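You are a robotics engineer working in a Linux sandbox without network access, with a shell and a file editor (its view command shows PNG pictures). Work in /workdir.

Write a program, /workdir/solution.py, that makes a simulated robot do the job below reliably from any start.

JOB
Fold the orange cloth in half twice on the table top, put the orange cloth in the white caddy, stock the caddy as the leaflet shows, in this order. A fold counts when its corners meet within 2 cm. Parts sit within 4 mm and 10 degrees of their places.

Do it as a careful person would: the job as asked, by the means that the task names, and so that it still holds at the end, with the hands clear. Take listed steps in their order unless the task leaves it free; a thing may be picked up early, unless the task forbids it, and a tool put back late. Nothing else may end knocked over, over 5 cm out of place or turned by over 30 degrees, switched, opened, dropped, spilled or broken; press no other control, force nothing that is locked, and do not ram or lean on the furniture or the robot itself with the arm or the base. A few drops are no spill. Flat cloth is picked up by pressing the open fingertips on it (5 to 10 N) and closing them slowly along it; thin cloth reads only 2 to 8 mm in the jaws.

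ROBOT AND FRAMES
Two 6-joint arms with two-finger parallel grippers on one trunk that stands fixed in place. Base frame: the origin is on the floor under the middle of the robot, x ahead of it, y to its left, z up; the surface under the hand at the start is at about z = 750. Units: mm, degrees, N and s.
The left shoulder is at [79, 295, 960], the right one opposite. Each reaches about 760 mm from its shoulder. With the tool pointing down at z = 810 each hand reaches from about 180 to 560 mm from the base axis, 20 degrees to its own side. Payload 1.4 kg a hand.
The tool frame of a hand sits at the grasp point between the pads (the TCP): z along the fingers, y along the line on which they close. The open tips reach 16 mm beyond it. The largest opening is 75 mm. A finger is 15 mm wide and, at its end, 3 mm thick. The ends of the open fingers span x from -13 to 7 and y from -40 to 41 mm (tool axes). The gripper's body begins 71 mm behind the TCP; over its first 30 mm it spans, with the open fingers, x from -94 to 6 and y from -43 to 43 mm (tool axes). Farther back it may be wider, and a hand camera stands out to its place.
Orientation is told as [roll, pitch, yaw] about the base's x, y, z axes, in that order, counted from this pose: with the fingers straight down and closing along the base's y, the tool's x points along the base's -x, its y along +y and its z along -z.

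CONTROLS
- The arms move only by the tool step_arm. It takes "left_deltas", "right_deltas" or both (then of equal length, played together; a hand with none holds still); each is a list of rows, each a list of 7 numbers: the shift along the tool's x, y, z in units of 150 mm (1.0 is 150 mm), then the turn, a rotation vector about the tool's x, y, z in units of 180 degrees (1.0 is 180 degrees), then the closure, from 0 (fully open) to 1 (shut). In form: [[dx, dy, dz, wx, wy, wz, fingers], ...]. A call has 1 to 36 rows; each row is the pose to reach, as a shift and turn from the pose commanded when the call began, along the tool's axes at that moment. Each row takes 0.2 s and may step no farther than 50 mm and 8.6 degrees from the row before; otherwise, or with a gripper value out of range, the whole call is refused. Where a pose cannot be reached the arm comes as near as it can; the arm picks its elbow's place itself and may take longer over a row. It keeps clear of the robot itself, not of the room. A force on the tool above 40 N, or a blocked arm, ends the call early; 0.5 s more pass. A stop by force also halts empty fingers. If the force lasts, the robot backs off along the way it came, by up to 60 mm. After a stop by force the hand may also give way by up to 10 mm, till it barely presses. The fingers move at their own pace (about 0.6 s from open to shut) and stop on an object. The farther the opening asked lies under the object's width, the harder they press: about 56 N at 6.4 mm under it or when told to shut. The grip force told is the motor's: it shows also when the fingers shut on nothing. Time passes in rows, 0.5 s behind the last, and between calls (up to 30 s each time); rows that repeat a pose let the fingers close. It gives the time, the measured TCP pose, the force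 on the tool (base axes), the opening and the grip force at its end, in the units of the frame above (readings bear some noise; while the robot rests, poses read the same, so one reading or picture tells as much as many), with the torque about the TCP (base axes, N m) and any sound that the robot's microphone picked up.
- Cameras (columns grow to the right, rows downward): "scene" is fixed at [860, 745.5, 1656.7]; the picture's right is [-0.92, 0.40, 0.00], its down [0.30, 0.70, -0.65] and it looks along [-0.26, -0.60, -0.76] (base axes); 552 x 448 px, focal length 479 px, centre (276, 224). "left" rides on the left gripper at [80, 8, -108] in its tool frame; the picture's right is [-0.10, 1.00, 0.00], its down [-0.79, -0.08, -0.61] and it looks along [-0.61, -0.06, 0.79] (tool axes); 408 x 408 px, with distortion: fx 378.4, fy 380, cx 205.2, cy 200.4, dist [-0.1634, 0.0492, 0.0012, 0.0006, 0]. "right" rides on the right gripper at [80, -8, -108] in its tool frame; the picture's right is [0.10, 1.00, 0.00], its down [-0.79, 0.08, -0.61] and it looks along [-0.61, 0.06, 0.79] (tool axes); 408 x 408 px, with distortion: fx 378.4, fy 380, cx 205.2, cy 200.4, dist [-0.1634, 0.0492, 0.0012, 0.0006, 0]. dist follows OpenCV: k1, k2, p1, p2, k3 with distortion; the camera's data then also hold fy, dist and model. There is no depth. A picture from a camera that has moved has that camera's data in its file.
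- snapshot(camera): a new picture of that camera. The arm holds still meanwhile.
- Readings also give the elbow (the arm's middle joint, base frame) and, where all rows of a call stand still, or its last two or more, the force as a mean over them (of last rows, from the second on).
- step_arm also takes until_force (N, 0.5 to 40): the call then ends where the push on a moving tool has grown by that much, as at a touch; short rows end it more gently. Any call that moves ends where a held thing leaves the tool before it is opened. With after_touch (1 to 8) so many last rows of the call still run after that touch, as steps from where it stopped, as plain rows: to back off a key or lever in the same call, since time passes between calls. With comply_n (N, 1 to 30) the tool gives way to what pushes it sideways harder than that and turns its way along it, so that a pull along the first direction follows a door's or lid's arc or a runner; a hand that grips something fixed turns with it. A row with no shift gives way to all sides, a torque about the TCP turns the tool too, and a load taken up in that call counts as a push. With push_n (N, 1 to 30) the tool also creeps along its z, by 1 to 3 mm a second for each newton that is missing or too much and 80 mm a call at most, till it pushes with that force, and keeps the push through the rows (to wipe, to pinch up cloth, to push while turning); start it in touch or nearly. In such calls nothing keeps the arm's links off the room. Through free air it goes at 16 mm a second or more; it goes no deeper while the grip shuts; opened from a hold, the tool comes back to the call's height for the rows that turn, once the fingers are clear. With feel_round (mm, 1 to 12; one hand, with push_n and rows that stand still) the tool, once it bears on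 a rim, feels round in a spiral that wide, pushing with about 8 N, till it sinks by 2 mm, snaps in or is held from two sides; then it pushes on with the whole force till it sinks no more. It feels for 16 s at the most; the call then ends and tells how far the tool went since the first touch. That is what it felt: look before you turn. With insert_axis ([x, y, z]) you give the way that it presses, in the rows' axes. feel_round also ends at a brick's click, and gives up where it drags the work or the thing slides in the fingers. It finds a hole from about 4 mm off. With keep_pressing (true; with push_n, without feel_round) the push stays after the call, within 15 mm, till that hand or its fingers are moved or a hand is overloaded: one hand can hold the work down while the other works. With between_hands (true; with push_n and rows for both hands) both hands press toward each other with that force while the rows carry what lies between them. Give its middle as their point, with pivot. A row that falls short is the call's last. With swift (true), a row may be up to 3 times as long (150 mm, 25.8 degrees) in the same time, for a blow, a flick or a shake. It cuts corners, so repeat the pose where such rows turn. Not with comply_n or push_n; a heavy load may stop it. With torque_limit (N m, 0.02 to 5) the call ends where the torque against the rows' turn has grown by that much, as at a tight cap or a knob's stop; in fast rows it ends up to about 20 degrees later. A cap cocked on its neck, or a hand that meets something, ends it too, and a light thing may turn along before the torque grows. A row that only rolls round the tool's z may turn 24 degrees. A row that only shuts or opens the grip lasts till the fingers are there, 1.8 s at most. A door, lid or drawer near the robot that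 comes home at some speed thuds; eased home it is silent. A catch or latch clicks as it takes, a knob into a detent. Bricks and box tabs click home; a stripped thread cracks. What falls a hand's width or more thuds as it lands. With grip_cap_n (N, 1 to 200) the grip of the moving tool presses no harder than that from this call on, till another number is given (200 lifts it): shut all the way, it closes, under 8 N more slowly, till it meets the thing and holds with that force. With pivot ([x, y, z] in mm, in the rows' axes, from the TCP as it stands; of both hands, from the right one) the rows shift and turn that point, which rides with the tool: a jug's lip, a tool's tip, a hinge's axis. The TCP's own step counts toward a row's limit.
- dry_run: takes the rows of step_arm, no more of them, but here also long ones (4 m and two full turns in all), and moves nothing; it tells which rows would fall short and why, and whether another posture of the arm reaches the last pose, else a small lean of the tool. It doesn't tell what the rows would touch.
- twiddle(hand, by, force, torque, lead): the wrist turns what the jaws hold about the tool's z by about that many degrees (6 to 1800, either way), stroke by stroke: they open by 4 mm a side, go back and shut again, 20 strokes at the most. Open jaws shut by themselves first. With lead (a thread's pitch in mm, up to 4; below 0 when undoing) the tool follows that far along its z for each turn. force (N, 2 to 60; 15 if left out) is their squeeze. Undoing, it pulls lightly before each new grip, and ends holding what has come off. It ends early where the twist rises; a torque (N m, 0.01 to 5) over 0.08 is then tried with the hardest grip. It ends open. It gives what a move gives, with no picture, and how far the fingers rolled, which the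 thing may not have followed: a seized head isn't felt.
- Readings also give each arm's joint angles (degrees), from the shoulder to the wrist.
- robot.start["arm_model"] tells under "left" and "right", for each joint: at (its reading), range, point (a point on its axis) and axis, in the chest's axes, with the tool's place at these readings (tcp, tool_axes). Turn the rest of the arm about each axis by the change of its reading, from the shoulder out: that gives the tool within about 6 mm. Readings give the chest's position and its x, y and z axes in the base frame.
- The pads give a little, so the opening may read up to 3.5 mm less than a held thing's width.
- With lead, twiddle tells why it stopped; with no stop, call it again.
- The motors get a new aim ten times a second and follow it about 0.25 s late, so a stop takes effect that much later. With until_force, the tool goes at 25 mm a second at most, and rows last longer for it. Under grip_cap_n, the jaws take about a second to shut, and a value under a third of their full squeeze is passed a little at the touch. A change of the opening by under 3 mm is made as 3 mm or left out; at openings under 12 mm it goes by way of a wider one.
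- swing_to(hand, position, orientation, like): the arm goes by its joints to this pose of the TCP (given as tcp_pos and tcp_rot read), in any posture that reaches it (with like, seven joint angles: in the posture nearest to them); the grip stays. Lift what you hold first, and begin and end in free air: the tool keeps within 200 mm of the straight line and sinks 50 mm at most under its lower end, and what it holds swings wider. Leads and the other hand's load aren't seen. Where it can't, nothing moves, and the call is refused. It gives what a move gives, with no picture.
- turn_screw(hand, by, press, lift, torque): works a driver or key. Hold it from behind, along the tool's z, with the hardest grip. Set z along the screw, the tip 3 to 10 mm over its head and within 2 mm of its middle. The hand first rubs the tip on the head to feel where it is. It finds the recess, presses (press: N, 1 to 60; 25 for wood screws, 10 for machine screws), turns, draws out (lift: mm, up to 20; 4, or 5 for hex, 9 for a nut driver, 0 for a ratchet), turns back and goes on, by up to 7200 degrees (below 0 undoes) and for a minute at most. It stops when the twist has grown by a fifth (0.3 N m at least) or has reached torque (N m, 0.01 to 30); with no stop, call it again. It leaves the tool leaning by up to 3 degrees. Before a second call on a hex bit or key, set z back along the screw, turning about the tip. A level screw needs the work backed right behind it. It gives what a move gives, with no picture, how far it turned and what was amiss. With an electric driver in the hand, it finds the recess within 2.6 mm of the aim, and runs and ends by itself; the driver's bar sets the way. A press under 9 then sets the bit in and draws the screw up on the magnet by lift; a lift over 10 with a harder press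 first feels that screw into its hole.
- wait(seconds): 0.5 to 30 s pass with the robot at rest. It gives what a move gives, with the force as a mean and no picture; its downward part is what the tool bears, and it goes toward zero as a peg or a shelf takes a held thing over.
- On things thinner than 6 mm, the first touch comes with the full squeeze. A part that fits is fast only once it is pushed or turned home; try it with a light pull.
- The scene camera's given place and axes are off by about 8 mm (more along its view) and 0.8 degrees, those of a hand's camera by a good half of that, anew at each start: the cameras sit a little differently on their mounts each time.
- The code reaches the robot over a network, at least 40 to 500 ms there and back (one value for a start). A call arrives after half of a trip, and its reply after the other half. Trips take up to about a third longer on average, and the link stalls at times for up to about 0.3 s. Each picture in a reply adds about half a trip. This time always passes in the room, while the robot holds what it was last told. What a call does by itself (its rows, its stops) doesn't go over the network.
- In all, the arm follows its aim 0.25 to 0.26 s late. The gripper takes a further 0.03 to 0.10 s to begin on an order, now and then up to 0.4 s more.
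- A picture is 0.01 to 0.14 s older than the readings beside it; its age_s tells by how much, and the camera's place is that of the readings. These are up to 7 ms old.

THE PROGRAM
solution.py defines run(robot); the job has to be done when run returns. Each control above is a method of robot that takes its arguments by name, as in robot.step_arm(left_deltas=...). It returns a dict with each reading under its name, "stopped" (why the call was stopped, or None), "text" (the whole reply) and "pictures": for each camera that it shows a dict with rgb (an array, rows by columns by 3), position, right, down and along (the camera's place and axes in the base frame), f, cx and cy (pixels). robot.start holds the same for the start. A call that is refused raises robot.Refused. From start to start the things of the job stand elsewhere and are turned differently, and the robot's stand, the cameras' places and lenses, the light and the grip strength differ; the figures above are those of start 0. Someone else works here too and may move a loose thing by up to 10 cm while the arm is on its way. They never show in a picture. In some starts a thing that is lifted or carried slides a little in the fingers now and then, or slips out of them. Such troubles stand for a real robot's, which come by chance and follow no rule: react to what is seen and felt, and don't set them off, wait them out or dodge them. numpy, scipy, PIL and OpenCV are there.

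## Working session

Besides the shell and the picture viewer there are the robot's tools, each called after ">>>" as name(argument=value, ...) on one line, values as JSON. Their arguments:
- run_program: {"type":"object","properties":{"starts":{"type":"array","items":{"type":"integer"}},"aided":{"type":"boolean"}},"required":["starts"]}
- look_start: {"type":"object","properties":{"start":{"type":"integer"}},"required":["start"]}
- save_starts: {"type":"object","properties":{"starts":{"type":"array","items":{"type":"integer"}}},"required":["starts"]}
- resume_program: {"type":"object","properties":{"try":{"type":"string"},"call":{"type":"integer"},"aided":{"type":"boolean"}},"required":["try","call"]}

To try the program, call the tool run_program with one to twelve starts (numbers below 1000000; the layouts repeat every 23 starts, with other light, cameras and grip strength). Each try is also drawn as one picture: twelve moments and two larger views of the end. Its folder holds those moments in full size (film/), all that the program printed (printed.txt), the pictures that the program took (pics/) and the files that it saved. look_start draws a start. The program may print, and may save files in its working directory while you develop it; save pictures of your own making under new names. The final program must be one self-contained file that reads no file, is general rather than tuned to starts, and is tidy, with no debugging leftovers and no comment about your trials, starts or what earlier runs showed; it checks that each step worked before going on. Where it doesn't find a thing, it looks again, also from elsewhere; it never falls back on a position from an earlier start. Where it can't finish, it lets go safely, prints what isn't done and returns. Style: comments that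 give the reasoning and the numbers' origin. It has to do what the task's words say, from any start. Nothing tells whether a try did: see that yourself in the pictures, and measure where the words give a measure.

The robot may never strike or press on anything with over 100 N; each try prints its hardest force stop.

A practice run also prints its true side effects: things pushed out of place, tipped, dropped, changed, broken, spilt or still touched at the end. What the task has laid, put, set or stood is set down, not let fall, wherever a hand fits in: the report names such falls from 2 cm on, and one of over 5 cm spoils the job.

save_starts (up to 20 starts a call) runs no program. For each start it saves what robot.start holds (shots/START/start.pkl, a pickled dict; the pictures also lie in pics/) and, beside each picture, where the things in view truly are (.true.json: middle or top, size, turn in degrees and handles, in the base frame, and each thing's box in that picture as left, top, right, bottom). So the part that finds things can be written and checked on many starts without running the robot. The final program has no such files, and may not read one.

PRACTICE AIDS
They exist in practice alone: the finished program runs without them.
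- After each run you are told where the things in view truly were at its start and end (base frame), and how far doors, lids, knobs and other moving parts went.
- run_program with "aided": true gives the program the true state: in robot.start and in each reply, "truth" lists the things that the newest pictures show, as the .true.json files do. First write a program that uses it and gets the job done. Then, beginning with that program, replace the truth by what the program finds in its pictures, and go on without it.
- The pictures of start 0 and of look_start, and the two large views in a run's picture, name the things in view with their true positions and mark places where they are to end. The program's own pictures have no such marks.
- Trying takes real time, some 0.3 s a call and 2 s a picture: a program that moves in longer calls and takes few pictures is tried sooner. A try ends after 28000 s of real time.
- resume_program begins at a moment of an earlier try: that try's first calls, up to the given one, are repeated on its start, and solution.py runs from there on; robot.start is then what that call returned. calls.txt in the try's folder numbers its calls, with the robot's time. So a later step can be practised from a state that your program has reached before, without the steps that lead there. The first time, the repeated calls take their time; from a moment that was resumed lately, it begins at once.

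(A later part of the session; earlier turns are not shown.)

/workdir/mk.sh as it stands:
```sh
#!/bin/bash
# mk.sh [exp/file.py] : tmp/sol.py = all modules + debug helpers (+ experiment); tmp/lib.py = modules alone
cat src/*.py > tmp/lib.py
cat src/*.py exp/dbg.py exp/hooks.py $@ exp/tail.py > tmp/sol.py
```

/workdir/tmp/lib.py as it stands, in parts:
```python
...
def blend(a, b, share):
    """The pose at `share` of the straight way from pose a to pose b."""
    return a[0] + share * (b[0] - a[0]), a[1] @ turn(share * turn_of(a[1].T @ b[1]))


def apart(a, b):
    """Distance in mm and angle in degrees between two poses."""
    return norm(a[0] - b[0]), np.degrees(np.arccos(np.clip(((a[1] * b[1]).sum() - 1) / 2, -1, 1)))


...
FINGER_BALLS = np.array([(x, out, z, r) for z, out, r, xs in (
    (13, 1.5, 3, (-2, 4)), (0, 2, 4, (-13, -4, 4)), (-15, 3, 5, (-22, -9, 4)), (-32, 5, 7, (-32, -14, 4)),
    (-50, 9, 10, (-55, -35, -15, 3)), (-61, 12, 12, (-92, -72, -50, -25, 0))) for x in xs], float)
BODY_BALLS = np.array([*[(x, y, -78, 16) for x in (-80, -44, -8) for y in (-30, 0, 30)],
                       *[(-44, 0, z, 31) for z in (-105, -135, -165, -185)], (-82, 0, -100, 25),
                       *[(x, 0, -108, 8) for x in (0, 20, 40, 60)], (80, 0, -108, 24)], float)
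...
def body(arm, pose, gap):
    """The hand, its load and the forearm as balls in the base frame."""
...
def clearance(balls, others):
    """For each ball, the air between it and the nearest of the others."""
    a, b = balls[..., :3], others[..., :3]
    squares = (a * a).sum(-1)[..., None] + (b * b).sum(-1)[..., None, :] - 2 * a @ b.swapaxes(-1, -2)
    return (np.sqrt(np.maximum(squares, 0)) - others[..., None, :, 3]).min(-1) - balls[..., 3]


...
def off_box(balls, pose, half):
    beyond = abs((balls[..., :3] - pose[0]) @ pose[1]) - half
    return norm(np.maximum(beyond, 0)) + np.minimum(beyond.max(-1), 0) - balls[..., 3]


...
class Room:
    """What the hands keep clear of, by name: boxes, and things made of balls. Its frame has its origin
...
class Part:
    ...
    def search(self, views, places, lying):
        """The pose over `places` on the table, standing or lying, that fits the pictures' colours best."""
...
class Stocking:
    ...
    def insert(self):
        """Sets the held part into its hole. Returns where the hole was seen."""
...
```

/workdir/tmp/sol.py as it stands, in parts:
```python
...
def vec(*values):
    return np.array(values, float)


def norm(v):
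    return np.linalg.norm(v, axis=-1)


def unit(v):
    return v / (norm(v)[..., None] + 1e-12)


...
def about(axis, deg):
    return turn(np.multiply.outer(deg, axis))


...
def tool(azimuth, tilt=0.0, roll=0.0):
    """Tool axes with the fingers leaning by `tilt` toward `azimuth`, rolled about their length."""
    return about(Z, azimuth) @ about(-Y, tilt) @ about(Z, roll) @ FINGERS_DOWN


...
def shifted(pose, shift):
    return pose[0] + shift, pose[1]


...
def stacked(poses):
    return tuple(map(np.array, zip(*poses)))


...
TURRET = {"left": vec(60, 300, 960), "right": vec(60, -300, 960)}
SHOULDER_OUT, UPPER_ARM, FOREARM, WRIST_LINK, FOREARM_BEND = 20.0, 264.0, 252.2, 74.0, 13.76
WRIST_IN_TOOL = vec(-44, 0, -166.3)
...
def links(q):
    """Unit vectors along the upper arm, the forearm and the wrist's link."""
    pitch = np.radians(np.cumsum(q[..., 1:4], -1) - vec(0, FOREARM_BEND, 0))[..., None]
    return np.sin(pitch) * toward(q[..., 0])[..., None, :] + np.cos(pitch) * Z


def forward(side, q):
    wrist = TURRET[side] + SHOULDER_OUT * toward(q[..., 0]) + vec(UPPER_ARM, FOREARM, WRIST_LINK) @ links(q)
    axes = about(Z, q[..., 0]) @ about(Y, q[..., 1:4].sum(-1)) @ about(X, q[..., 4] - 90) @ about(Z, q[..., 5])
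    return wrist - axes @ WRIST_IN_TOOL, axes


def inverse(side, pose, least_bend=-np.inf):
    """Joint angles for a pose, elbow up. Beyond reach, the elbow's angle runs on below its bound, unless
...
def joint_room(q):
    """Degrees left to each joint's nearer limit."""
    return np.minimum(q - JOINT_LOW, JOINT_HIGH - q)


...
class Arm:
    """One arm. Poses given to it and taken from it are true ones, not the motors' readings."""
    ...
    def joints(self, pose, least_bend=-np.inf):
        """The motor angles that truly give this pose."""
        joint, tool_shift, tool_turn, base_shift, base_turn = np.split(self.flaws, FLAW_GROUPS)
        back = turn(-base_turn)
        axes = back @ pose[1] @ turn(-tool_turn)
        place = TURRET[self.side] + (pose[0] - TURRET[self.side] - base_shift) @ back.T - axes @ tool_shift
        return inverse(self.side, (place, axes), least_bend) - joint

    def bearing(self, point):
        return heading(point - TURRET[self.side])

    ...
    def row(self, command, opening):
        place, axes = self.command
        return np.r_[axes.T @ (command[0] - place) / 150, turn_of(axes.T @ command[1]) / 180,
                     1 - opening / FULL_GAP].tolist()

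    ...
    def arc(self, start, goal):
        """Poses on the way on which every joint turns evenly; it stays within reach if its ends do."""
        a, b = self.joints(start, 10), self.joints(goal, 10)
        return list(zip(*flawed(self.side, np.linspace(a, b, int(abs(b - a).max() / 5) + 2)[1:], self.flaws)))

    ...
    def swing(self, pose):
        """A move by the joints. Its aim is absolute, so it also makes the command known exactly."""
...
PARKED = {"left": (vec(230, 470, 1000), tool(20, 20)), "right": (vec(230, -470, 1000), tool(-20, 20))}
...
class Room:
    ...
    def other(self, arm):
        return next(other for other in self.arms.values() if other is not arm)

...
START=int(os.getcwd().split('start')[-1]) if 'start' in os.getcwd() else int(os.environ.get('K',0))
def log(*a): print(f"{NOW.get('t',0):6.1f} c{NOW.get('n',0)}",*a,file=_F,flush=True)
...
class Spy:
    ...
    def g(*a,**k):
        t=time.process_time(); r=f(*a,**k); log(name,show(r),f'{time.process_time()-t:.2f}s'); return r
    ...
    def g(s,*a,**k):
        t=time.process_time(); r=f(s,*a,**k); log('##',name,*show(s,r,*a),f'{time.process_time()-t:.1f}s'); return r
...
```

```bash
cd /workdir; cat > tmp/dr.py <<'E'
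import pickle,re,sys; sys.path.insert(0,'/workdir/tmp')
from lib import *
np.set_printoptions(suppress=True,precision=0,linewidth=200)
class A:
    load=np.zeros((0,4))
    def __init__(s,side): s.side=side
D=pickle.load(open('runs/019_start17/dry.pkl','rb'))+pickle.load(open('runs/019_start6/dry.pkl','rb'))
R=Room({})
def bnd(d):
    m=re.search(r"\(row (\d+): the arm would meet the ([^;]*); short by ([\d.]+) mm and ([\d.]+)",d[4])
    if not m: return None
    k=int(m[1])-1; a=d[2][k-1] if k else d[3][d[1]]; b=d[2][k]; mm,deg=apart(a,b)
    return m[2],blend(b,a,min(1,float(m[3])/mm)),float(m[3])
if __name__=='__main__':
  out=[]
  for d in D:
    r=bnd(d); o='left' if d[1]=='right' else 'right'
    if r and 'other' in r[0]:
        b,c=body(A(d[1]),r[1],60),body(A(o),d[3][o],75); g=clearance(b,c); i=g.argmin(); j=clearance(c,b).argmin()
        print(round(g.min()),i,j,r[2],end=' | ')
    elif r:
        b=body(A(d[1]),r[1],60); g=off_box(b,*R.boxes['beam'][0]); t=clearance(b,R.things['turrets'])
        out.append(np.r_[g.min(),g.argmin(),b[g.argmin()],t.min(),t.argmin(),r[2]])
  out=np.array(out); print(); print(np.percentile(out[:,0],(0,5,25,50,75,95,100))); print(out[np.argsort(-np.minimum(out[:,0],out[:,6]))][:25])
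  print(len(FINGER_BALLS)*2,len(BODY_BALLS))
E
python tmp/dr.py
```

```text
27 48 1 23.0 | -23 31 41 55.0 | 3 53 30 18.0 | 34 42 30 11.0 | -9 41 30 19.0 | 5 50 30 24.0 | 16 30 53 61.0 | 26 53 58 15.0 | 6 33 15 4.0 | 13 46 33 38.0 | 10 53 31 63.0 | 18 27 31 23.0 | 37 52 31 36.0 | 57 58 51 34.0 | -7 53 31 27.0 | 40 33 39 32.0 | 56 52 35 3.0 | 16 40 31 37.0 | 1 35 31 54.0 | 21 15 35 7.0 | 23 46 31 22.0 | 41 31 31 27.0 | 47 53 53 12.0 | 32 51 31 30.0 | 16 53 31 28.0 | 21 31 53 13.0 | -4 58 23 6.0 | 51 30 53 26.0 | 13 43 31 48.0 | 31 31 53 11.0 | -1 42 22 18.0 | 
[-26. -13.  -5.   2.   8.  43. 136.]
[[  33.    1.  131.   47.  888.    3.   76.   58.   17.]
 [  17.   17.  181.  147.  871.    7.   78.   58.   16.]
 [  16.   31.  195.   15.  775.   12.  117.   61.   86.]
 [  16.   25.  183.  166.  873.   10.   53.   59.    9.]
 [  16.   22.  185.  434.  871.   10.   82.   59.    5.]
 [  15.   16.  186.  145.  862.    7.   54.   30.   32.]
 [  15.   23.  173. -101.  876.   10.   98.   53.   45.]
 [  43.    2.  142. -210.  898.    3.   14.   36.   37.]
 [  14.   31.  178. -109.  876.   12.  137.   31.   33.]
 [  14.   30.  175.  -87.  877.   12.   37.   58.   39.]
 [  14.   17.  182.   74.  867.    7.   75.   61.   28.]
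 [  14.   24.  183.  388.  870.   10.   47.   38.   23.]
 [  13.   20.  180. -157.  868.    7.   29.   58.   39.]
 [  13.   30.  177.   22.  875.   12.  123.   58.   53.]
 [  13.   31.  169.    6.  877.   12.  113.   62.   14.]
 [  12.   15.  184. -262.  854.    5.   19.   39.    8.]
 [  12.   29.  175.  -18.  873.   10.  133.   31.   31.]
 [  12.   22.  180. -251.  870.   10.   39.   34.   33.]
 [  12.   17.  184. -115.  861.    7.   76.   31.   34.]
 [  12.   10.  182. -180.  860.    5.   53.   59.   29.]
 [  12.   39.  181.   83.  871.   12.   67.   58.   28.]
 [  12.   11.  177.  113.  865.    5.   79.   61.   29.]
 [  12.   10.  176. -204.  866.    5.   46.   38.   42.]
 [  12.   16.  184.   28.  859.    7.  161.   30.   94.]
 [  11.   33.  185. -131.  867.   12.  107.   31.   68.]]
40 19
```

```bash
cd /workdir; cat > tmp/t.py <<'E'
import sys; sys.path.insert(0,'/workdir/tmp')
from dr import *
import pickle
L=pickle.load(open('runs/029_start2410/log.pkl','rb'))['pics']
e=L[29]; p=e['tool']; print(p, e['view']['q'])
for pose in (p, forward('left',e['view']['q'])):
  b=body(A('left'),pose,75); g=off_box(b,*R.boxes['beam'][0]); t=clearance(b,R.things['turrets']); print(g.min(),g.argmin(),b[g.argmin()],t.min(),t.argmin(),b[t.argmin()])
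print(b[40:])
E
python tmp/t.py
```

```text
(array([296.,  47., 842.]), array([[ 1.,  1.,  0.],
       [ 1., -1., -0.],
       [-0.,  1., -1.]])) [-59.   4. 145.  -5.  82.  76.]
5.5499927737470784 31 [179.  32. 865.  12.] 115.01836757930482 62 [ 140.  172. 1114.   40.]
9.496259684802009 31 [175.  22. 872.  12.] 113.96848367915385 62 [ 136.  173. 1115.   40.]
[[ 187.   28.  897.   16.]
 [ 206.   12.  915.   16.]
 [ 224.   -4.  933.   16.]
 [ 212.   54.  895.   16.]
 [ 230.   38.  913.   16.]
 [ 248.   22.  931.   16.]
 [ 237.   80.  894.   16.]
 [ 255.   64.  912.   16.]
 [ 273.   48.  930.   16.]
 [ 219.   49.  935.   31.]
 [ 207.   62.  959.   31.]
 [ 194.   75.  983.   31.]
 [ 186.   84.  999.   31.]
 [ 195.   20.  932.   25.]
 [ 248.   83.  936.    8.]
 [ 262.   97.  935.    8.]
 [ 275.  112.  934.    8.]
 [ 289.  126.  933.    8.]
 [ 303.  141.  932.   24.]
 [ 181.   98. 1020.   40.]
 [ 172.  113. 1044.   40.]
 [ 154.  143. 1080.   40.]
 [ 136.  173. 1115.   40.]
 [ 118.  204. 1151.   40.]
 [  99.  234. 1186.   40.]
 [  81.  264. 1222.   40.]]
```

```bash
cd /workdir; cat > exp/d1.py <<'E'
def run(robot):
    rng=np.random.default_rng(START); A={s:Arm(robot,s) for s in TURRET}; R=Room(A); out=[]
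    for s,a in A.items(): a.swing(PARKED[s])
    def rnd(a,p):
        for _ in range(50):
            M=tool(a.bearing(p)+rng.uniform(-80,80),rng.uniform(-10,70),rng.uniform(-115,115))
            if joint_room(a.joints((p,M))).min()>3: return p,M
    def thin(w,n): return [w[i] for i in np.linspace(0,len(w)-1,n+1)[1:].round().astype(int)]
    def beam(a,p,g): b=body(a,p,g); return min(off_box(b,*R.boxes['beam'][0]).min(),clearance(b,R.things['turrets']).min())
    while len(out)<650:
        a=A[rng.choice(list(A))]; o=R.other(a); sg=1 if a.side=='left' else -1; ga,go=rng.choice([4,40,75],2)
        if len(out)%3:
            po=rnd(o,vec(rng.uniform(280,560),-sg*rng.uniform(-250,200),rng.uniform(760,980)))
            if po is None or beam(o,po,go)<30: continue
            pa=rnd(a,po[0]+vec(rng.uniform(-220,220),sg*rng.uniform(20,330),rng.uniform(-60,60)))
            if pa is None or beam(a,pa,ga)<30: continue
            bo=body(o,po,go); ba=body(a,pa,ga); g=clearance(ba,bo)
            if not 70<g.min()<100: continue
            d=unit(unit(bo[clearance(bo,ba).argmin(),:3]-ba[g.argmin(),:3])+.3*rng.normal(size=3))
        else:
            po=PARKED[o.side]; pa=rnd(a,vec(rng.uniform(200,420),sg*rng.uniform(-150,500),rng.uniform(720,900)))
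            if pa is None or not 35<beam(a,pa,ga)<60: continue
            d=unit(vec(-1,rng.uniform(-.3,.3),rng.uniform(-.7,.1)))
        fine=[shifted(pa,d*6*k) for k in range(1,19)]
        if joint_room(a.joints(stacked(fine))).min()<1: continue
        wa=thin(a.arc(a.reading,shifted(pa,-40*d)),8)+[pa]; wo=thin(o.arc(o.reading,po),8)
        W={a:[a.reading]*8+wa+fine,o:wo+[po]*27}
        try: r=robot.dry_run(**{x.side+'_deltas':[x.row(p,ga if x is a else go) for p in w] for x,w in W.items()})
        except robot.Refused as e: out.append(('refused',str(e))); continue
        out.append((a.side,ga,go,W[a][16:],po,r['text'],{s:apart(x.command,x.reading) for s,x in A.items()}))
    pickle.dump(out,open('dry.pkl','wb')); print([o[5][:200] for o in out if len(o)>2][:3],sum(len(o)==2 for o in out))
E
./mk.sh exp/d1.py; cp tmp/sol.py solution.py
```

```text
(no output)
```

>>> run_program(starts=[0,23,46,69], aided=true)

```text
start 0: the program ran to its end; ended at 252 s after 652 calls; force stops 0; side effects: none; picture: runs/030_start0/film.png
truly, at the start (base frame, mm): orange cloth middle [488.0, 83.0, 754.0], its own corners [[494.0, 257.0, 754.0], [314.0, 86.0, 753.0], [494.0, -81.0, 753.0], [648.0, 70.0, 753.0]], 97% lying open; white caddy top [723.0, 281.0, 754.0], turned -135.0 degrees; sealed blue spray middle [315.0, 48.0, 814.0], turned -55.0 degrees; small refill bottle middle [352.0, -32.0, 800.0], turned -54.0 degrees; small water bottle middle [290.0, -35.0, 800.0], turned -44.0 degrees; orange funnel middle [390.0, -91.0, 787.0], turned -54.0 degrees; neck brush middle [336.0, -130.0, 812.0], turned -54.0 degrees; kit board middle [329.0, -55.0, 769.0], turned -144.0 degrees; wiping cloth middle [429.0, -272.0, 760.0], its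 own corners [[439.0, -219.0, 753.0], [548.0, -248.0, 753.0], [481.0, -316.0, 760.0], [297.0, -264.0, 767.0]], 65% lying open; sponge middle [580.0, -99.0, 766.0]; label middle [635.0, -262.0, 751.0], turned -45.0 degrees; small funnel middle [665.0, -7.0, 784.0], turned -45.0 degrees; label middle [659.0, -238.0, 751.0], turned -45.0 degrees; bottle carton lid middle [569.0, -457.0, 878.0], turned to -0.0 degrees (shut 0.0, open 150.0); label backing card middle [665.0, -268.0, 750.0], turned -45.0 degrees; black spray button middle [740.0, -101.0, 863.0], slid to -0.0 (shut 0.0, open 6.0)
truly, at the end (base frame, mm): orange cloth middle [488.0, 83.0, 754.0], its own corners [[494.0, 257.0, 754.0], [314.0, 86.0, 753.0], [494.0, -81.0, 753.0], [648.0, 70.0, 753.0]], 97% lying open; white caddy top [723.0, 281.0, 754.0], turned -135.0 degrees; sealed blue spray middle [315.0, 48.0, 814.0], turned -55.0 degrees; small refill bottle middle [352.0, -32.0, 800.0], turned -54.0 degrees; small water bottle middle [290.0, -35.0, 800.0], turned -44.0 degrees; orange funnel middle [390.0, -91.0, 787.0], turned -54.0 degrees; neck brush middle [336.0, -130.0, 812.0], turned -54.0 degrees; bottle carton lid middle [569.0, -457.0, 878.0], turned to -0.0 degrees (shut 0.0, open 150.0); wiping cloth middle [429.0, -272.0, 760.0], its own corners [[439.0, -219.0, 753.0], [548.0, -248.0, 753.0], [481.0, -316.0, 760.0], [297.0, -264.0, 767.0]], 65% lying open; bottle carton middle [576.0, -449.0, 814.0], turned -45.0 degrees
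truly, parts that move: bottle carton lid turns from 0 (shut) to 150 (open) degrees: -0 at the start, -0 to -0 on the way, -0 at the end; black spray button slides from 0 (shut) to 6 (open) mm: -0 at the start, -0 to -0 on the way, -0 at the end
['every row is in reach', 'every row is in reach', 'every row is in reach'] 0

start 23: the program ran to its end; ended at 93 s after 652 calls; force stops 0; side effects: none; picture: runs/030_start23/film.png
truly, at the start (base frame, mm): orange cloth middle [488.0, 83.0, 754.0], its own corners [[494.0, 257.0, 754.0], [314.0, 86.0, 753.0], [494.0, -81.0, 753.0], [648.0, 70.0, 753.0]], 97% lying open; white caddy top [723.0, 281.0, 754.0], turned -135.0 degrees; sealed blue spray middle [315.0, 48.0, 814.0], turned -55.0 degrees; small refill bottle middle [352.0, -32.0, 800.0], turned -54.0 degrees; small water bottle middle [290.0, -35.0, 800.0], turned -44.0 degrees; orange funnel middle [390.0, -91.0, 787.0], turned -54.0 degrees; neck brush middle [336.0, -130.0, 812.0], turned -54.0 degrees; kit board middle [329.0, -55.0, 769.0], turned -144.0 degrees; wiping cloth middle [429.0, -272.0, 760.0], its own corners [[439.0, -219.0, 753.0], [548.0, -248.0, 753.0], [481.0, -316.0, 760.0], [297.0, -264.0, 767.0]], 65% lying open; sponge middle [580.0, -99.0, 766.0]; label middle [635.0, -262.0, 751.0], turned -45.0 degrees; label middle [659.0, -238.0, 751.0], turned -45.0 degrees; small funnel middle [665.0, -7.0, 784.0], turned -45.0 degrees; bottle carton lid middle [569.0, -457.0, 878.0], turned to -0.0 degrees (shut 0.0, open 150.0); label backing card middle [665.0, -268.0, 750.0], turned -45.0 degrees; black spray button middle [740.0, -101.0, 863.0], slid to -0.0 (shut 0.0, open 6.0)
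truly, at the end (base frame, mm): orange cloth middle [488.0, 83.0, 754.0], its own corners [[494.0, 257.0, 754.0], [314.0, 86.0, 753.0], [494.0, -81.0, 753.0], [648.0, 70.0, 753.0]], 97% lying open; white caddy top [723.0, 281.0, 754.0], turned -135.0 degrees; sealed blue spray middle [315.0, 48.0, 814.0], turned -55.0 degrees; small refill bottle middle [352.0, -32.0, 800.0], turned -54.0 degrees; small water bottle middle [290.0, -35.0, 800.0], turned -44.0 degrees; orange funnel middle [390.0, -91.0, 787.0], turned -54.0 degrees; neck brush middle [336.0, -130.0, 812.0], turned -54.0 degrees; bottle carton lid middle [569.0, -457.0, 878.0], turned to -0.0 degrees (shut 0.0, open 150.0); wiping cloth middle [429.0, -272.0, 760.0], its own corners [[439.0, -219.0, 753.0], [548.0, -248.0, 753.0], [481.0, -316.0, 760.0], [297.0, -264.0, 767.0]], 65% lying open; bottle carton middle [576.0, -449.0, 814.0], turned -45.0 degrees
truly, parts that move: bottle carton lid turns from 0 (shut) to 150 (open) degrees: -0 at the start, -0 to -0 on the way, -0 at the end; black spray button slides from 0 (shut) to 6 (open) mm: -0 at the start, -0 to -0 on the way, -0 at the end
["left hand would fall short: row 28, 29, 30, 31, 32, 33, 34, 35 (row 28: the arm would meet the robot's body; short by 6.0 mm and 0.0 degrees; no clear posture reaches the last pose from here; it does ", 'right hand would fall short: row 24, 25, 26, 27, 28, 29, 30, 31, 32, 33, 34, 35 (row 24: the arm would meet the other arm; short by 7.0 mm and 0.0 degrees; another posture of the arm reaches the last ', 'every row is in reach'] 0

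start 46: the program ran to its end; ended at 140 s after 652 calls; force stops 0; side effects: none; picture: runs/030_start46/film.png
truly, at the start (base frame, mm): orange cloth middle [488.0, 83.0, 754.0], its own corners [[494.0, 257.0, 754.0], [314.0, 86.0, 753.0], [494.0, -81.0, 753.0], [648.0, 70.0, 753.0]], 97% lying open; white caddy top [723.0, 281.0, 754.0], turned -135.0 degrees; sealed blue spray middle [315.0, 48.0, 814.0], turned -55.0 degrees; small refill bottle middle [352.0, -32.0, 800.0], turned -54.0 degrees; small water bottle middle [290.0, -35.0, 800.0], turned -44.0 degrees; orange funnel middle [390.0, -91.0, 787.0], turned -54.0 degrees; neck brush middle [336.0, -130.0, 812.0], turned -54.0 degrees; kit board middle [329.0, -55.0, 769.0], turned -144.0 degrees; wiping cloth middle [429.0, -272.0, 760.0], its own corners [[439.0, -219.0, 753.0], [548.0, -248.0, 753.0], [481.0, -316.0, 760.0], [297.0, -264.0, 767.0]], 65% lying open; sponge middle [580.0, -99.0, 766.0]; label middle [635.0, -262.0, 751.0], turned -45.0 degrees; bottle carton lid middle [569.0, -457.0, 878.0], turned to -0.0 degrees (shut 0.0, open 150.0); label middle [659.0, -238.0, 751.0], turned -45.0 degrees; small funnel middle [665.0, -7.0, 784.0], turned -45.0 degrees; label backing card middle [665.0, -268.0, 750.0], turned -45.0 degrees; dust cap middle [740.0, -101.0, 862.0], turned -5.0 degrees
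truly, at the end (base frame, mm): orange cloth middle [488.0, 83.0, 754.0], its own corners [[494.0, 257.0, 754.0], [314.0, 86.0, 753.0], [494.0, -81.0, 753.0], [648.0, 70.0, 753.0]], 97% lying open; white caddy top [723.0, 281.0, 754.0], turned -135.0 degrees; sealed blue spray middle [315.0, 48.0, 814.0], turned -55.0 degrees; small refill bottle middle [352.0, -32.0, 800.0], turned -54.0 degrees; small water bottle middle [290.0, -35.0, 800.0], turned -44.0 degrees; orange funnel middle [390.0, -91.0, 787.0], turned -54.0 degrees; neck brush middle [336.0, -130.0, 812.0], turned -54.0 degrees; bottle carton lid middle [569.0, -457.0, 878.0], turned to -0.0 degrees (shut 0.0, open 150.0); wiping cloth middle [429.0, -272.0, 760.0], its own corners [[439.0, -219.0, 753.0], [548.0, -248.0, 753.0], [481.0, -316.0, 760.0], [297.0, -264.0, 767.0]], 65% lying open; bottle carton middle [576.0, -449.0, 814.0], turned -45.0 degrees
truly, parts that move: bottle carton lid turns from 0 (shut) to 150 (open) degrees: -0 at the start, -0 to -0 on the way, -0 at the end
["right hand would fall short: row 25, 26, 27, 28, 29, 30, 31, 32, 33, 34, 35 (row 25: the arm would meet the robot's body; short by 5.0 mm and 0.0 degrees; no clear posture reaches the last pose from h", 'left hand would fall short: row 28, 29, 30, 31, 32, 33, 34, 35 (row 28: the arm would meet the other arm; short by 3.0 mm and 0.0 degrees; another posture of the arm reaches the last pose)', 'every row is in reach'] 0

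start 69: the program ran to its end; ended at 240 s after 652 calls; force stops 0; side effects: none; picture: runs/030_start69/film.png
truly, at the start (base frame, mm): orange cloth middle [488.0, 83.0, 754.0], its own corners [[494.0, 257.0, 754.0], [314.0, 86.0, 753.0], [494.0, -81.0, 753.0], [648.0, 69.0, 753.0]], 97% lying open; white caddy top [723.0, 281.0, 754.0], turned -135.0 degrees; sealed blue spray middle [315.0, 48.0, 814.0], turned -55.0 degrees; small refill bottle middle [352.0, -32.0, 800.0], turned -54.0 degrees; small water bottle middle [290.0, -35.0, 800.0], turned -44.0 degrees; orange funnel middle [390.0, -92.0, 787.0], turned -54.0 degrees; neck brush middle [336.0, -130.0, 812.0], turned -54.0 degrees; kit board middle [329.0, -55.0, 769.0], turned -144.0 degrees; wiping cloth middle [429.0, -272.0, 760.0], its own corners [[439.0, -219.0, 753.0], [548.0, -249.0, 753.0], [480.0, -316.0, 760.0], [297.0, -264.0, 767.0]], 65% lying open; sponge middle [580.0, -99.0, 766.0]; label middle [635.0, -263.0, 751.0], turned -45.0 degrees; small funnel middle [665.0, -7.0, 784.0], turned -45.0 degrees; label middle [659.0, -239.0, 751.0], turned -45.0 degrees; bottle carton lid middle [569.0, -457.0, 878.0], turned to -0.0 degrees (shut 0.0, open 150.0); label backing card middle [665.0, -269.0, 750.0], turned -45.0 degrees; black spray button middle [740.0, -101.0, 863.0], slid to -0.0 (shut 0.0, open 6.0)
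truly, at the end (base frame, mm): orange cloth middle [488.0, 83.0, 754.0], its own corners [[494.0, 257.0, 754.0], [314.0, 86.0, 753.0], [494.0, -81.0, 753.0], [648.0, 69.0, 753.0]], 97% lying open; white caddy top [723.0, 281.0, 754.0], turned -135.0 degrees; sealed blue spray middle [315.0, 48.0, 814.0], turned -55.0 degrees; small refill bottle middle [352.0, -32.0, 800.0], turned -54.0 degrees; small water bottle middle [290.0, -35.0, 800.0], turned -44.0 degrees; orange funnel middle [390.0, -92.0, 787.0], turned -54.0 degrees; neck brush middle [336.0, -130.0, 812.0], turned -54.0 degrees; bottle carton lid middle [569.0, -457.0, 878.0], turned to -0.0 degrees (shut 0.0, open 150.0); wiping cloth middle [429.0, -272.0, 760.0], its own corners [[439.0, -219.0, 753.0], [548.0, -249.0, 753.0], [480.0, -316.0, 760.0], [297.0, -264.0, 767.0]], 65% lying open; bottle carton middle [576.0, -449.0, 814.0], turned -45.0 degrees
truly, parts that move: bottle carton lid turns from 0 (shut) to 150 (open) degrees: -0 at the start, -0 to -0 on the way, -0 at the end; black spray button slides from 0 (shut) to 6 (open) mm: -0 at the start, -0 to -0 on the way, -0 at the end
["right hand would fall short: row 28, 29, 30, 31, 32, 33, 34, 35 (row 28: the arm would meet the robot's body; short by 8.0 mm and 0.0 degrees; no clear posture reaches the last pose from here; it does", "right hand would fall short: row 16, 35 (row 16: the arm would meet the robot's body; short by 20.0 mm and 11.0 degrees; another posture of the arm reaches the last pose)", 'every row is in reach'] 0
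```

```bash
cd /workdir; cat > tmp/dr2.py <<'E'
import pickle,re,sys,glob; sys.path.insert(0,'/workdir/tmp')
from lib import *
np.set_printoptions(suppress=True,precision=0,linewidth=200)
class A:
    load=np.zeros((0,4))
    def __init__(s,side): s.side=side
D=sum([pickle.load(open(f,'rb')) for f in sorted(glob.glob('/workdir/runs/030_*/dry.pkl'))],[])
R=Room({}); ARM=[];BOD=[];FREE=[];SH=[]
for side,ga,go,W,po,text,_ in D:
    m=re.findall(r"(\w+) hand would fall short: row ([\d, ]+) \(row (\d+): the arm would meet the ([^;]*); short by ([\d.]+) mm",text)
    if 'every row' in text: FREE.append((side,ga,go,W[-1],po)); continue
    if len(m)!=1 or m[0][0]!=side or int(m[0][2])<18: continue
    k=int(m[0][2])-17; SH.append(float(m[0][4]))
    (ARM if 'other' in m[0][3] else BOD).append((side,ga,go,blend(W[k-1],W[k],.5),po))
def oth(s): return 'left' if s=='right' else 'right'
if __name__=='__main__':
    print(len(ARM),len(BOD),len(FREE),np.percentile(SH,(0,10,50,90,100)))
    G=[]
    for s,ga,go,p,po in ARM:
        b,c=body(A(s),p,ga),body(A(oth(s)),po,go); g=clearance(b,c); G.append((g.min(),g.argmin(),clearance(c,b).argmin(),ga,go))
    G=np.array(G); print(np.percentile(G[:,0],(0,1,5,25,50,75,95,99,100))); print(G[np.argsort(-G[:,0])][:20].T)
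    G=[]
    for s,ga,go,p,po in BOD:
        b=body(A(s),p,ga); g=off_box(b,*R.boxes['beam'][0]); t=clearance(b,R.things['turrets']); G.append(np.r_[min(g.min(),t.min()),g.min(),g.argmin(),b[g.argmin()],ga])
    G=np.array(G); print(np.percentile(G[:,0],(0,1,5,25,50,75,95,99,100))); print(G[np.argsort(-G[:,0])][:20].T)
E
python tmp/dr2.py
```

```text
376 757 1421 [ 3.  3.  6.  8. 10.]
[-25. -18. -12.   2.  12.  28.  52.  67.  72.]
[[72. 71. 69. 67. 67. 65. 63. 62. 62. 61. 61. 59. 58. 57. 57. 57. 53. 53. 53. 52.]
 [53. 40. 46. 40. 58. 42. 60. 42. 52. 40. 62. 60. 48. 52. 42. 60. 38. 50. 59. 60.]
 [30. 52.  0. 42. 59. 43. 59. 60. 48. 60. 30. 52. 52. 60. 38. 59. 30. 31. 52. 59.]
 [ 4. 40. 40.  4. 75.  4.  4.  4. 40.  4.  4. 75.  4. 40.  4. 75. 75. 40.  4.  4.]
 [40. 75. 40. 40. 40. 40. 40.  4.  4. 40. 75. 40.  4. 40. 40. 75. 40.  4. 75. 40.]]
[-43. -30. -19.  -8.  -2.   6.  23.  32.  37.]
[[  37.   36.   34.   33.   32.   32.   32.   32.   31.   31.   31.   31.   30.   29.   29.   28.   28.   28.   28.   28.]
 [  37.   36.   34.   33.   32.   32.   32.   32.   31.   31.   31.   31.   30.   29.   29.   28.   28.   28.   28.   28.]
 [  23.    4.   17.   58.   42.   23.    0.   20.   10.    0.   16.    2.    3.   46.    0.   48.    5.   26.   29.    4.]
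 [ 189.  191.  201.  193.  163.  200.  202.  204.  200.  196.  199.  188.  200.  169.  199.  196.  199.  187.  186.  197.]
 [ -73.   69.   40.   39.  -54. -406.  -48.  341.  -91. -145. -169.   42.  -18.   51.  101.  -57.  157.  453. -131.   65.]
 [ 894.  883.  875.  903.  900.  878.  856.  864.  867.  871.  872.  878.  810.  897.  840.  885.  854.  882.  885.  861.]
 [  10.    4.    7.   24.   16.   10.    3.    7.    5.    3.    7.    3.    3.   16.    3.   16.    4.   10.   10.    4.]
 [   4.    4.    4.    4.    4.    4.    4.    4.    4.    4.    4.    4.    4.    4.    4.    4.    4.    4.    4.    4.]]
```

```bash
cd /workdir; cat > tmp/t.py <<'E'
import sys; sys.path.insert(0,'/workdir/tmp')
from dr2 import *
G=[]
for s,ga,go,p,po in ARM:
    b,c=body(A(s),p,75),body(A(oth(s)),po,75); g=clearance(b,c); G.append((g.min(),g.argmin(),clearance(c,b).argmin(),ga,go))
G=np.array(G); print(np.percentile(G[:,0],(0,1,5,25,50,75,95,99,100))); print(G[np.argsort(-G[:,0])][:20].T)
G=[]
for s,ga,go,p,po in BOD:
    b=body(A(s),p,75); g=off_box(b,*R.boxes['beam'][0]); t=clearance(b,R.things['turrets']); G.append(np.r_[min(g.min(),t.min()),g.min(),g.argmin(),b[g.argmin()],ga])
G=np.array(G); print(np.percentile(G[:,0],(0,1,5,25,50,75,95,99,100))); print(G[np.argsort(-G[:,0])][:20].T); print(G[np.argsort(G[:,0])][:20].T)
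E
python tmp/t.py
```

```text
[-26. -23. -17.  -6.   4.  19.  46.  59.  67.]
[[67. 61. 60. 59. 59. 58. 58. 57. 57. 55. 53. 53. 52. 51. 50. 49. 47. 46. 46. 46.]
 [58. 62. 52. 60. 53. 33. 52. 52. 60. 58. 59. 36. 60. 30. 52. 52. 31. 52. 52. 52.]
 [59. 30. 30. 52. 30. 53. 38. 60. 59. 33. 52. 30. 59. 59. 52. 53. 48. 52. 53. 51.]
 [75.  4. 40. 75.  4. 40. 40. 40. 75.  4.  4. 75.  4.  4.  4.  4. 75. 40. 75. 40.]
 [40. 75. 40. 40. 40. 75.  4. 40. 75. 40. 75. 40. 40.  4.  4. 75. 75. 75. 75. 40.]]
[-43. -30. -19.  -9.  -4.  -0.   6.   8.  10.]
[[  10.   10.    9.    9.    9.    9.    9.    8.    8.    8.    8.    8.    8.    8.    7.    7.    7.    7.    7.    7.]
 [  10.   10.    9.    9.    9.    9.    9.    8.    8.    8.    8.    8.    8.    8.    7.    7.    7.    7.    7.    7.]
 [  17.   23.   22.   21.   39.   58.    2.    1.   22.    3.    3.   16.    3.   16.    2.    0.   11.    2.   22.    1.]
 [ 180.  177.  181.  176.  188.  148.  139.  162.  180.  157.  155.  174.  115.  175.  154.  145.  179.  162.  184.  100.]
 [-109.  109.  -42.  -70.  126.   91.  133.  147.    8.  -86.  -65. -175. -123. -127. -133. -418.  -36.   91.   19.    3.]
 [ 863.  869.  865.  866.  843.  885.  864.  863.  865.  863.  863.  865.  863.  864.  862.  862.  852.  862.  853.  862.]
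 [   7.   10.   10.    7.   12.   24.    3.    3.   10.    3.    3.    7.    3.    7.    3.    3.    5.    3.   10.    3.]
 [  40.   75.    4.    4.   40.    4.   40.   40.   75.   75.   75.   40.   40.   75.   75.   75.    4.   75.   75.    4.]]
[[ -43.  -37.  -35.  -31.  -31.  -30.  -30.  -30.  -29.  -29.  -29.  -27.  -27.  -27.  -27.  -27.  -26.  -26.  -26.  -25.]
 [  -8.   30.    3.  -31.   21.  -30.   11.   30.  -29.   17.    0.  -27.  -27.   -7.    1.   -4.  -26.   15.   -2.  -25.]
 [   8.    3.   58.   53.   58.   42.    2.   58.   58.   58.   15.   42.   40.   29.   50.   58.   31.    8.   38.   30.]
 [ 163.  127.  120.  161.  126.  153.  131.  118.  162.  129.  169.  151.  156.  146.  189.  130.  153.  185.  172.  154.]
 [-235.  218. -322.  -52.  307.   73. -220.  328.  433. -300.  264.  154. -376. -443.  425. -287.   39. -291.  370.   76.]
 [ 770.  885.  879.  772.  897.  773.  866.  906.  773.  893.  857.  766.  771.  850.  875.  872.  773.  858.  861.  772.]
 [   4.    3.   24.   25.   24.   16.    3.   24.   24.   24.    5.   16.   16.   10.   31.   24.   12.    4.   12.   12.]
 [   4.   40.   40.   40.   40.    4.   75.   40.   40.   75.    4.   40.   75.   75.   75.    4.    4.    4.   40.   75.]]
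```

```bash
cd /workdir; cat > tmp/t.py <<'E'
import sys; sys.path.insert(0,'/workdir/tmp')
from dr2 import *
def prep(L):
    out=[]
    for k in (0,1):
        P=stacked([d[3+k] for d in L]); q=np.array([inverse(d[0] if k==0 else oth(d[0]),d[3+k]) for d in L])
        out.append((P,links(q)))
    return out
FR=[d for d in FREE if d[4][0][2]<990]
B,F=prep(ARM),prep(FR)
# params: sym balls (x,y,z,r), centre balls (x,z,r), link r, forearm r
sym0=[(0,38,5,12),(-20,40,-45,15),(-80,40,-68,20),(-10,30,-75,20)]
cen0=[(-44,-105,40),(-44,-140,40),(-44,-185,45),(-82,-100,35),(40,-108,15),(80,-108,35)]
x0=np.r_[np.ravel(sym0),np.ravel(cen0),45,45,45,40,40]
def balls(x,P,Lk):
    s=x[:16].reshape(4,4); c=x[16:34].reshape(6,3); h=np.vstack([s,s*(1,-1,1,1),np.c_[c[:,0],0*c[:,0],c[:,1:]]])
    back=np.array([(0,0,.6*WRIST_LINK),*[(0,s,WRIST_LINK) for s in range(0,260,50)]])
    fa=(P[0]+P[1]@WRIST_IN_TOOL)[:,None]-back@Lk
    ce=np.concatenate([P[0][:,None]+h[:,:3]@P[1].swapaxes(-1,-2),fa],1); r=np.r_[h[:,3],x[34:38],[x[38]]*3]
    return np.concatenate([ce,np.broadcast_to(r,ce.shape[:2])[...,None]],-1)
def dist(x,S): return clearance(balls(x,*S[0]),balls(x,*S[1])).min(1)
def res(x): return np.r_[dist(x,B),np.minimum(dist(x,F),0),(x-x0)*.15]
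f=least_squares(res,x0,loss='soft_l1',f_scale=4,max_nfev=60); x=f.x
print(x[:16].reshape(4,4),x[16:34].reshape(6,3),x[34:],sep='\n'); print(np.percentile(dist(x,B),(0,1,5,25,50,75,95,99,100)),np.percentile(dist(x,F),(0,1,5)))
d=dist(x,B)
for i in np.argsort(-d)[:10]:
    a,b=balls(x,*B[0])[i],balls(x,*B[1])[i]; print(round(d[i]),clearance(a,b).argmin(),clearance(b,a).argmin(),end=' | ')
E
python tmp/t.py
```

```text
[[ -4.  31.  -9.   6.]
 [-48.  44. -37.   0.]
 [-73.  53. -62.   1.]
 [ -6.  48. -82.   5.]]
[[ -31. -105.   22.]
 [ -38. -157.   55.]
 [ -62. -178.   55.]
 [-107. -125.   13.]
 [  28. -134.   19.]
 [  88. -112.   -6.]]
[45. 69. 42. 34. 47.]
[-42. -26. -15.  -4.   1.  10.  32.  49.  69.] [-46. -13.  -2.]
69 13 9 | 60 19 10 | 56 9 13 | 51 2 9 | 49 10 2 | 46 10 2 | 46 13 11 | 44 10 7 | 42 6 11 | 42 10 10 | 
```

```bash
cd /workdir; cat >> tmp/t.py <<'E'
print()
sd=np.array([d[0] for d in ARM])
for s in TURRET: print(s,(sd==s).sum(),np.percentile(d[sd==s],(0,5,25,50,75,95,100)))
sf=np.array([d[0] for d in FR]); df=dist(x,F)
for s in TURRET: print(s,(sf==s).sum(),np.percentile(df[sf==s],(0,1,5,25)))
import collections
print(collections.Counter((t[0],tuple(re.findall(r"(\w+) hand would fall short",t[5])),'other arm' in t[5]) for t in D))
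print([t[5] for t in D if t[5].count('would fall')==2][:3]); print(D[0][6])
E
python tmp/t.py | tail -8
```

```text
69 13 9 | 60 19 10 | 56 9 13 | 51 2 9 | 49 10 2 | 46 10 2 | 46 13 11 | 44 10 7 | 42 6 11 | 42 10 10 | 
left 190 [-42. -15.  -4.   1.  10.  34.  69.]
right 186 [-28. -15.  -4.   2.  10.  27.  51.]
left 695 [-46. -15.  -2.  15.]
right 619 [-28.  -8.  -1.  15.]
Counter({('left', (), False): 757, ('right', (), False): 664, ('right', ('right',), False): 398, ('left', ('left',), False): 389, ('left', ('left',), True): 191, ('right', ('right',), True): 189, ('left', ('right',), False): 7, ('right', ('left',), False): 3, ('right', ('left', 'right'), True): 1, ('left', ('left', 'right'), True): 1})
["left hand would fall short: row 8, 9, 10, 11, 12, 13, 14, 15, 16, 17, 18, 19, 20, 21, 22, 23, 24, 25, 26, 27, 28, 29, 30, 31, 32, 33, 34, 35 (row 8: the arm can't take that pose from this posture; short by 65.0 mm and 214.0 degrees; another posture of the arm reaches the last pose)\nright hand would fall short: row 29, 30, 31, 32, 33, 34, 35 (row 29: the arm would meet the other arm; short by 8.0 mm and 0.0 degrees; another posture of the arm reaches the last pose)", 'left hand would fall short: row 32, 33, 34, 35 (row 32: the arm would meet the other arm; short by 7.0 mm and 0.0 degrees; another posture of the arm reaches the last pose)\nright hand would fall short: row 8 (row 8: the arm is stretched; short by 92.0 mm and 254.0 degrees; another posture of the arm reaches the last pose)']
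{'left': (np.float64(3.3752734936935127), np.float64(2.920776035275881)), 'right': (np.float64(2.3434864433966602), np.float64(2.7346174454487557))}
```

```bash
cd /workdir; cat > tmp/t.py <<'E'
import sys; sys.path.insert(0,'/workdir/tmp')
from dr2 import *
def frames(side,p):
    q=inverse(side,p); w=p[0]+p[1]@WRIST_IN_TOOL
    R4=about(Z,q[0])@about(Y,q[1:4].sum()); R5=R4@about(X,q[4]-90); R3=about(Z,q[0])@about(Y,q[1:3].sum())
    w4=w-WRIST_LINK*links(q)[2]
    return [p,(w,R5),(w,R4),(w4,R3)]
def prep(L):
    out=[]
    for k in (0,1):
        Fs=[frames(d[0] if k==0 else oth(d[0]),d[3+k]) for d in L]
        out.append((np.array([[f[0] for f in x] for x in Fs]),np.array([[f[1] for f in x] for x in Fs])))
    return out
FR=[d for d in FREE if d[4][0][2]<990]
B,F=prep(ARM),prep(FR)
init=[(0,0,38,5,12),(0,0,-38,5,12),(0,-20,40,-45,15),(0,-20,-40,-45,15),(0,-80,40,-68,20),(0,-80,-40,-68,20),(0,-10,30,-75,20),(0,-10,-30,-75,20),(0,-44,0,-105,40),(0,-82,0,-100,35),(0,40,0,-108,15),(0,80,0,-108,35),
 (1,0,0,20,40),(1,0,0,-30,40),(1,30,0,0,30),(1,-30,0,0,30),(1,0,30,0,30),(1,0,-30,0,30),(2,40,0,0,35),(2,-40,0,0,35),(2,40,0,-60,35),(2,-40,0,-60,35),(2,0,30,-74,35),(2,0,-30,-74,35),(3,0,0,-60,35),(3,-50,0,-50,35),(3,0,0,-130,35),(3,-50,0,-130,35),(3,-50,0,-200,35)]
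I=np.array([i[0] for i in init]); x0=np.array([i[1:] for i in init],float)
def balls(x,P): return np.concatenate([P[0][:,I]+(P[1][:,I]@x[:,:3,None])[...,0],np.broadcast_to(x[:,3:],(len(P[0]),len(x),1))],-1)
def dist(x,S,T=1e-3,jac=False):
    a,b=balls(x,S[0]),balls(x,S[1]); v=a[:,:,None,:3]-b[:,None,:,:3]; n=norm(v); d=n-a[:,:,None,3]-b[:,None,:,3]
    m=d.min((1,2))
    if not jac: return m
    w=np.exp(-(d-m[:,None,None])/T); w/=w.sum((1,2))[:,None,None]; u=v/n[...,None]*w[...,None]
    ga=(u.sum(2)[:,:,None]@S[0][1][:,I])[:,:,0]-(u.sum(1)[:,:,None]@S[1][1][:,I])[:,:,0]
    return m,np.concatenate([ga,-(w.sum(2)+w.sum(1))[...,None]],-1)
x=x0.copy(); mo=0*x; ve=0*x
for it in range(500):
    T=8*(1-it/500)+1
    d,J=dist(x,B,T,True); e,K=dist(x,F,T,True)
    g=(np.clip(d/4,-1,1)[:,None,None]*J).sum(0)+(np.clip(e/4,-1,0)[:,None,None]*K).sum(0)+.01*(x-x0)
    mo=.9*mo+.1*g; ve=.99*ve+.01*g*g; x-=1.2*(1-it/520)*mo/np.sqrt(ve/(1-.99**(it+1))+1e-3)
print(np.c_[I,x].T); print(np.percentile(dist(x,B),(0,1,5,25,50,75,95,99,100)),np.percentile(dist(x,F),(0,1,5)))
E
time python tmp/t.py
```

```text
[[   0.    0.    0.    0.    0.    0.    0.    0.    0.    0.    0.    0.    1.    1.    1.    1.    1.    1.    2.    2.    2.    2.    2.    2.    3.    3.    3.    3.    3.]
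 [ -11.  -11.  -53.  -16.  -89.  -89.   -1.  -15.  -45.  -96.   33.   94.   -6.  -10.   11.  -45.   -2.    7.   34.  -70.   25.  -69.   -9.   -3.    4.  -47.   -0.  -50.  -12.]
 [  56.  -50.   62.  -68.   58.  -55.   63.  -19.    8.   -4.  -29.    0.    2.   -3.   -2.    1.   13.  -16.    6.    0.   -4.   -0.   15.   -1.    2.    2.    3.    0.   -1.]
 [   1.   -3.  -55.  -68.  -52.  -53.  -61.  -74. -135.  -93. -105. -123.   19.   -9.  -18.   -3.    5.   11.   -5.   10.  -79.  -14.  -52.  -66.  -58.  -53. -129. -130. -224.]
 [  -0.    5.    6.    5.    5.    7.    3.    8.   23.    5.    8.    5.   26.   31.   24.   29.   19.   19.   15.   30.   34.   30.   33.   49.   37.   30.   37.   35.   89.]]
[-13.  -7.  -4.  -2.   0.   2.   6.  11.  19.] [-6. -1.  0.]
real	0m52.875s
user	0m46.784s
sys	0m4.521s
```

```bash
cd /workdir; cat > tmp/t.py <<'E'
import sys; sys.path.insert(0,'/workdir/tmp')
from dr2 import *
def bd(side,p,gap,el,m):
    b=body(A(side),p,gap); q=inverse(side,p); R4=about(Z,q[0])@about(Y,q[1:4].sum()); w=p[0]+p[1]@WRIST_IN_TOOL
    b[-1,3]=el; b[-7,3]=48
    return np.vstack([b,np.r_[w-70*R4[:,0],m]])
for gap,el,m in((75,40,0),(75,40,34),(75,80,34),(75,100,34),(4,80,34)):
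    G=[]
    for s,ga,go,p,po in ARM:
        b,c=bd(s,p,gap,el,m),bd(oth(s),po,gap,el,m); g=clearance(b,c); G.append((g.min(),g.argmin(),clearance(c,b).argmin()))
    G=np.array(G); print(gap,el,m,np.percentile(G[:,0],(0,1,5,25,50,75,95,99,100))); print(G[np.argsort(-G[:,0])][:14].T)
E
python tmp/t.py
```

```text
75 40 0 [-26. -23. -17.  -7.   3.  17.  35.  46.  56.]
[[56. 49. 48. 46. 46. 46. 44. 43. 42. 40. 39. 38. 38. 38.]
 [64. 59. 59. 52. 58. 52. 59. 30. 59. 31.  2. 59. 30. 30.]
 [66. 59. 59. 52. 66. 53. 66. 59. 59. 59. 58. 59. 35. 53.]]
75 40 34 [-27. -25. -18. -10.  -4.   0.   7.  18.  26.]
[[26. 23. 22. 22. 17. 17. 13. 13. 12. 12. 11. 10. 10.  9.]
 [58. 63. 64.  1. 23.  2. 59. 66. 58. 62. 30. 60. 66. 66.]
 [66. 66. 66. 21. 66. 30. 66. 66. 66. 66. 66. 66. 66. 66.]]
75 80 34 [-37. -25. -18. -10.  -4.   0.   7.  12.  17.]
[[17. 13. 13. 12. 12. 11. 10. 10.  9.  9.  9.  9.  8.  7.]
 [23. 59. 66. 58. 62. 30. 60. 66. 66. 59.  9. 66. 30. 59.]
 [66. 66. 66. 66. 66. 66. 66. 66. 66. 66. 52. 60. 62. 66.]]
75 100 34 [-57. -26. -19. -10.  -5.  -0.   7.  12.  17.]
[[17. 13. 13. 12. 12. 11. 10. 10.  9.  9.  9.  9.  7.  7.]
 [23. 59. 66. 58. 62. 30. 60. 66. 66. 59.  9. 66. 59. 59.]
 [66. 66. 66. 66. 66. 66. 66. 66. 66. 66. 52. 60. 66. 35.]]
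4 80 34 [-27. -20. -14.  -6.  -0.  10.  24.  35.  42.]
[[42. 40. 36. 35. 35. 34. 34. 33. 32. 31. 30. 28. 28. 27.]
 [23. 60. 50. 61. 42. 51. 52. 52. 60.  5. 52. 66. 51. 59.]
 [66. 46.  2. 46. 66.  0.  1.  4. 48. 66.  8. 45.  3. 48.]]
```

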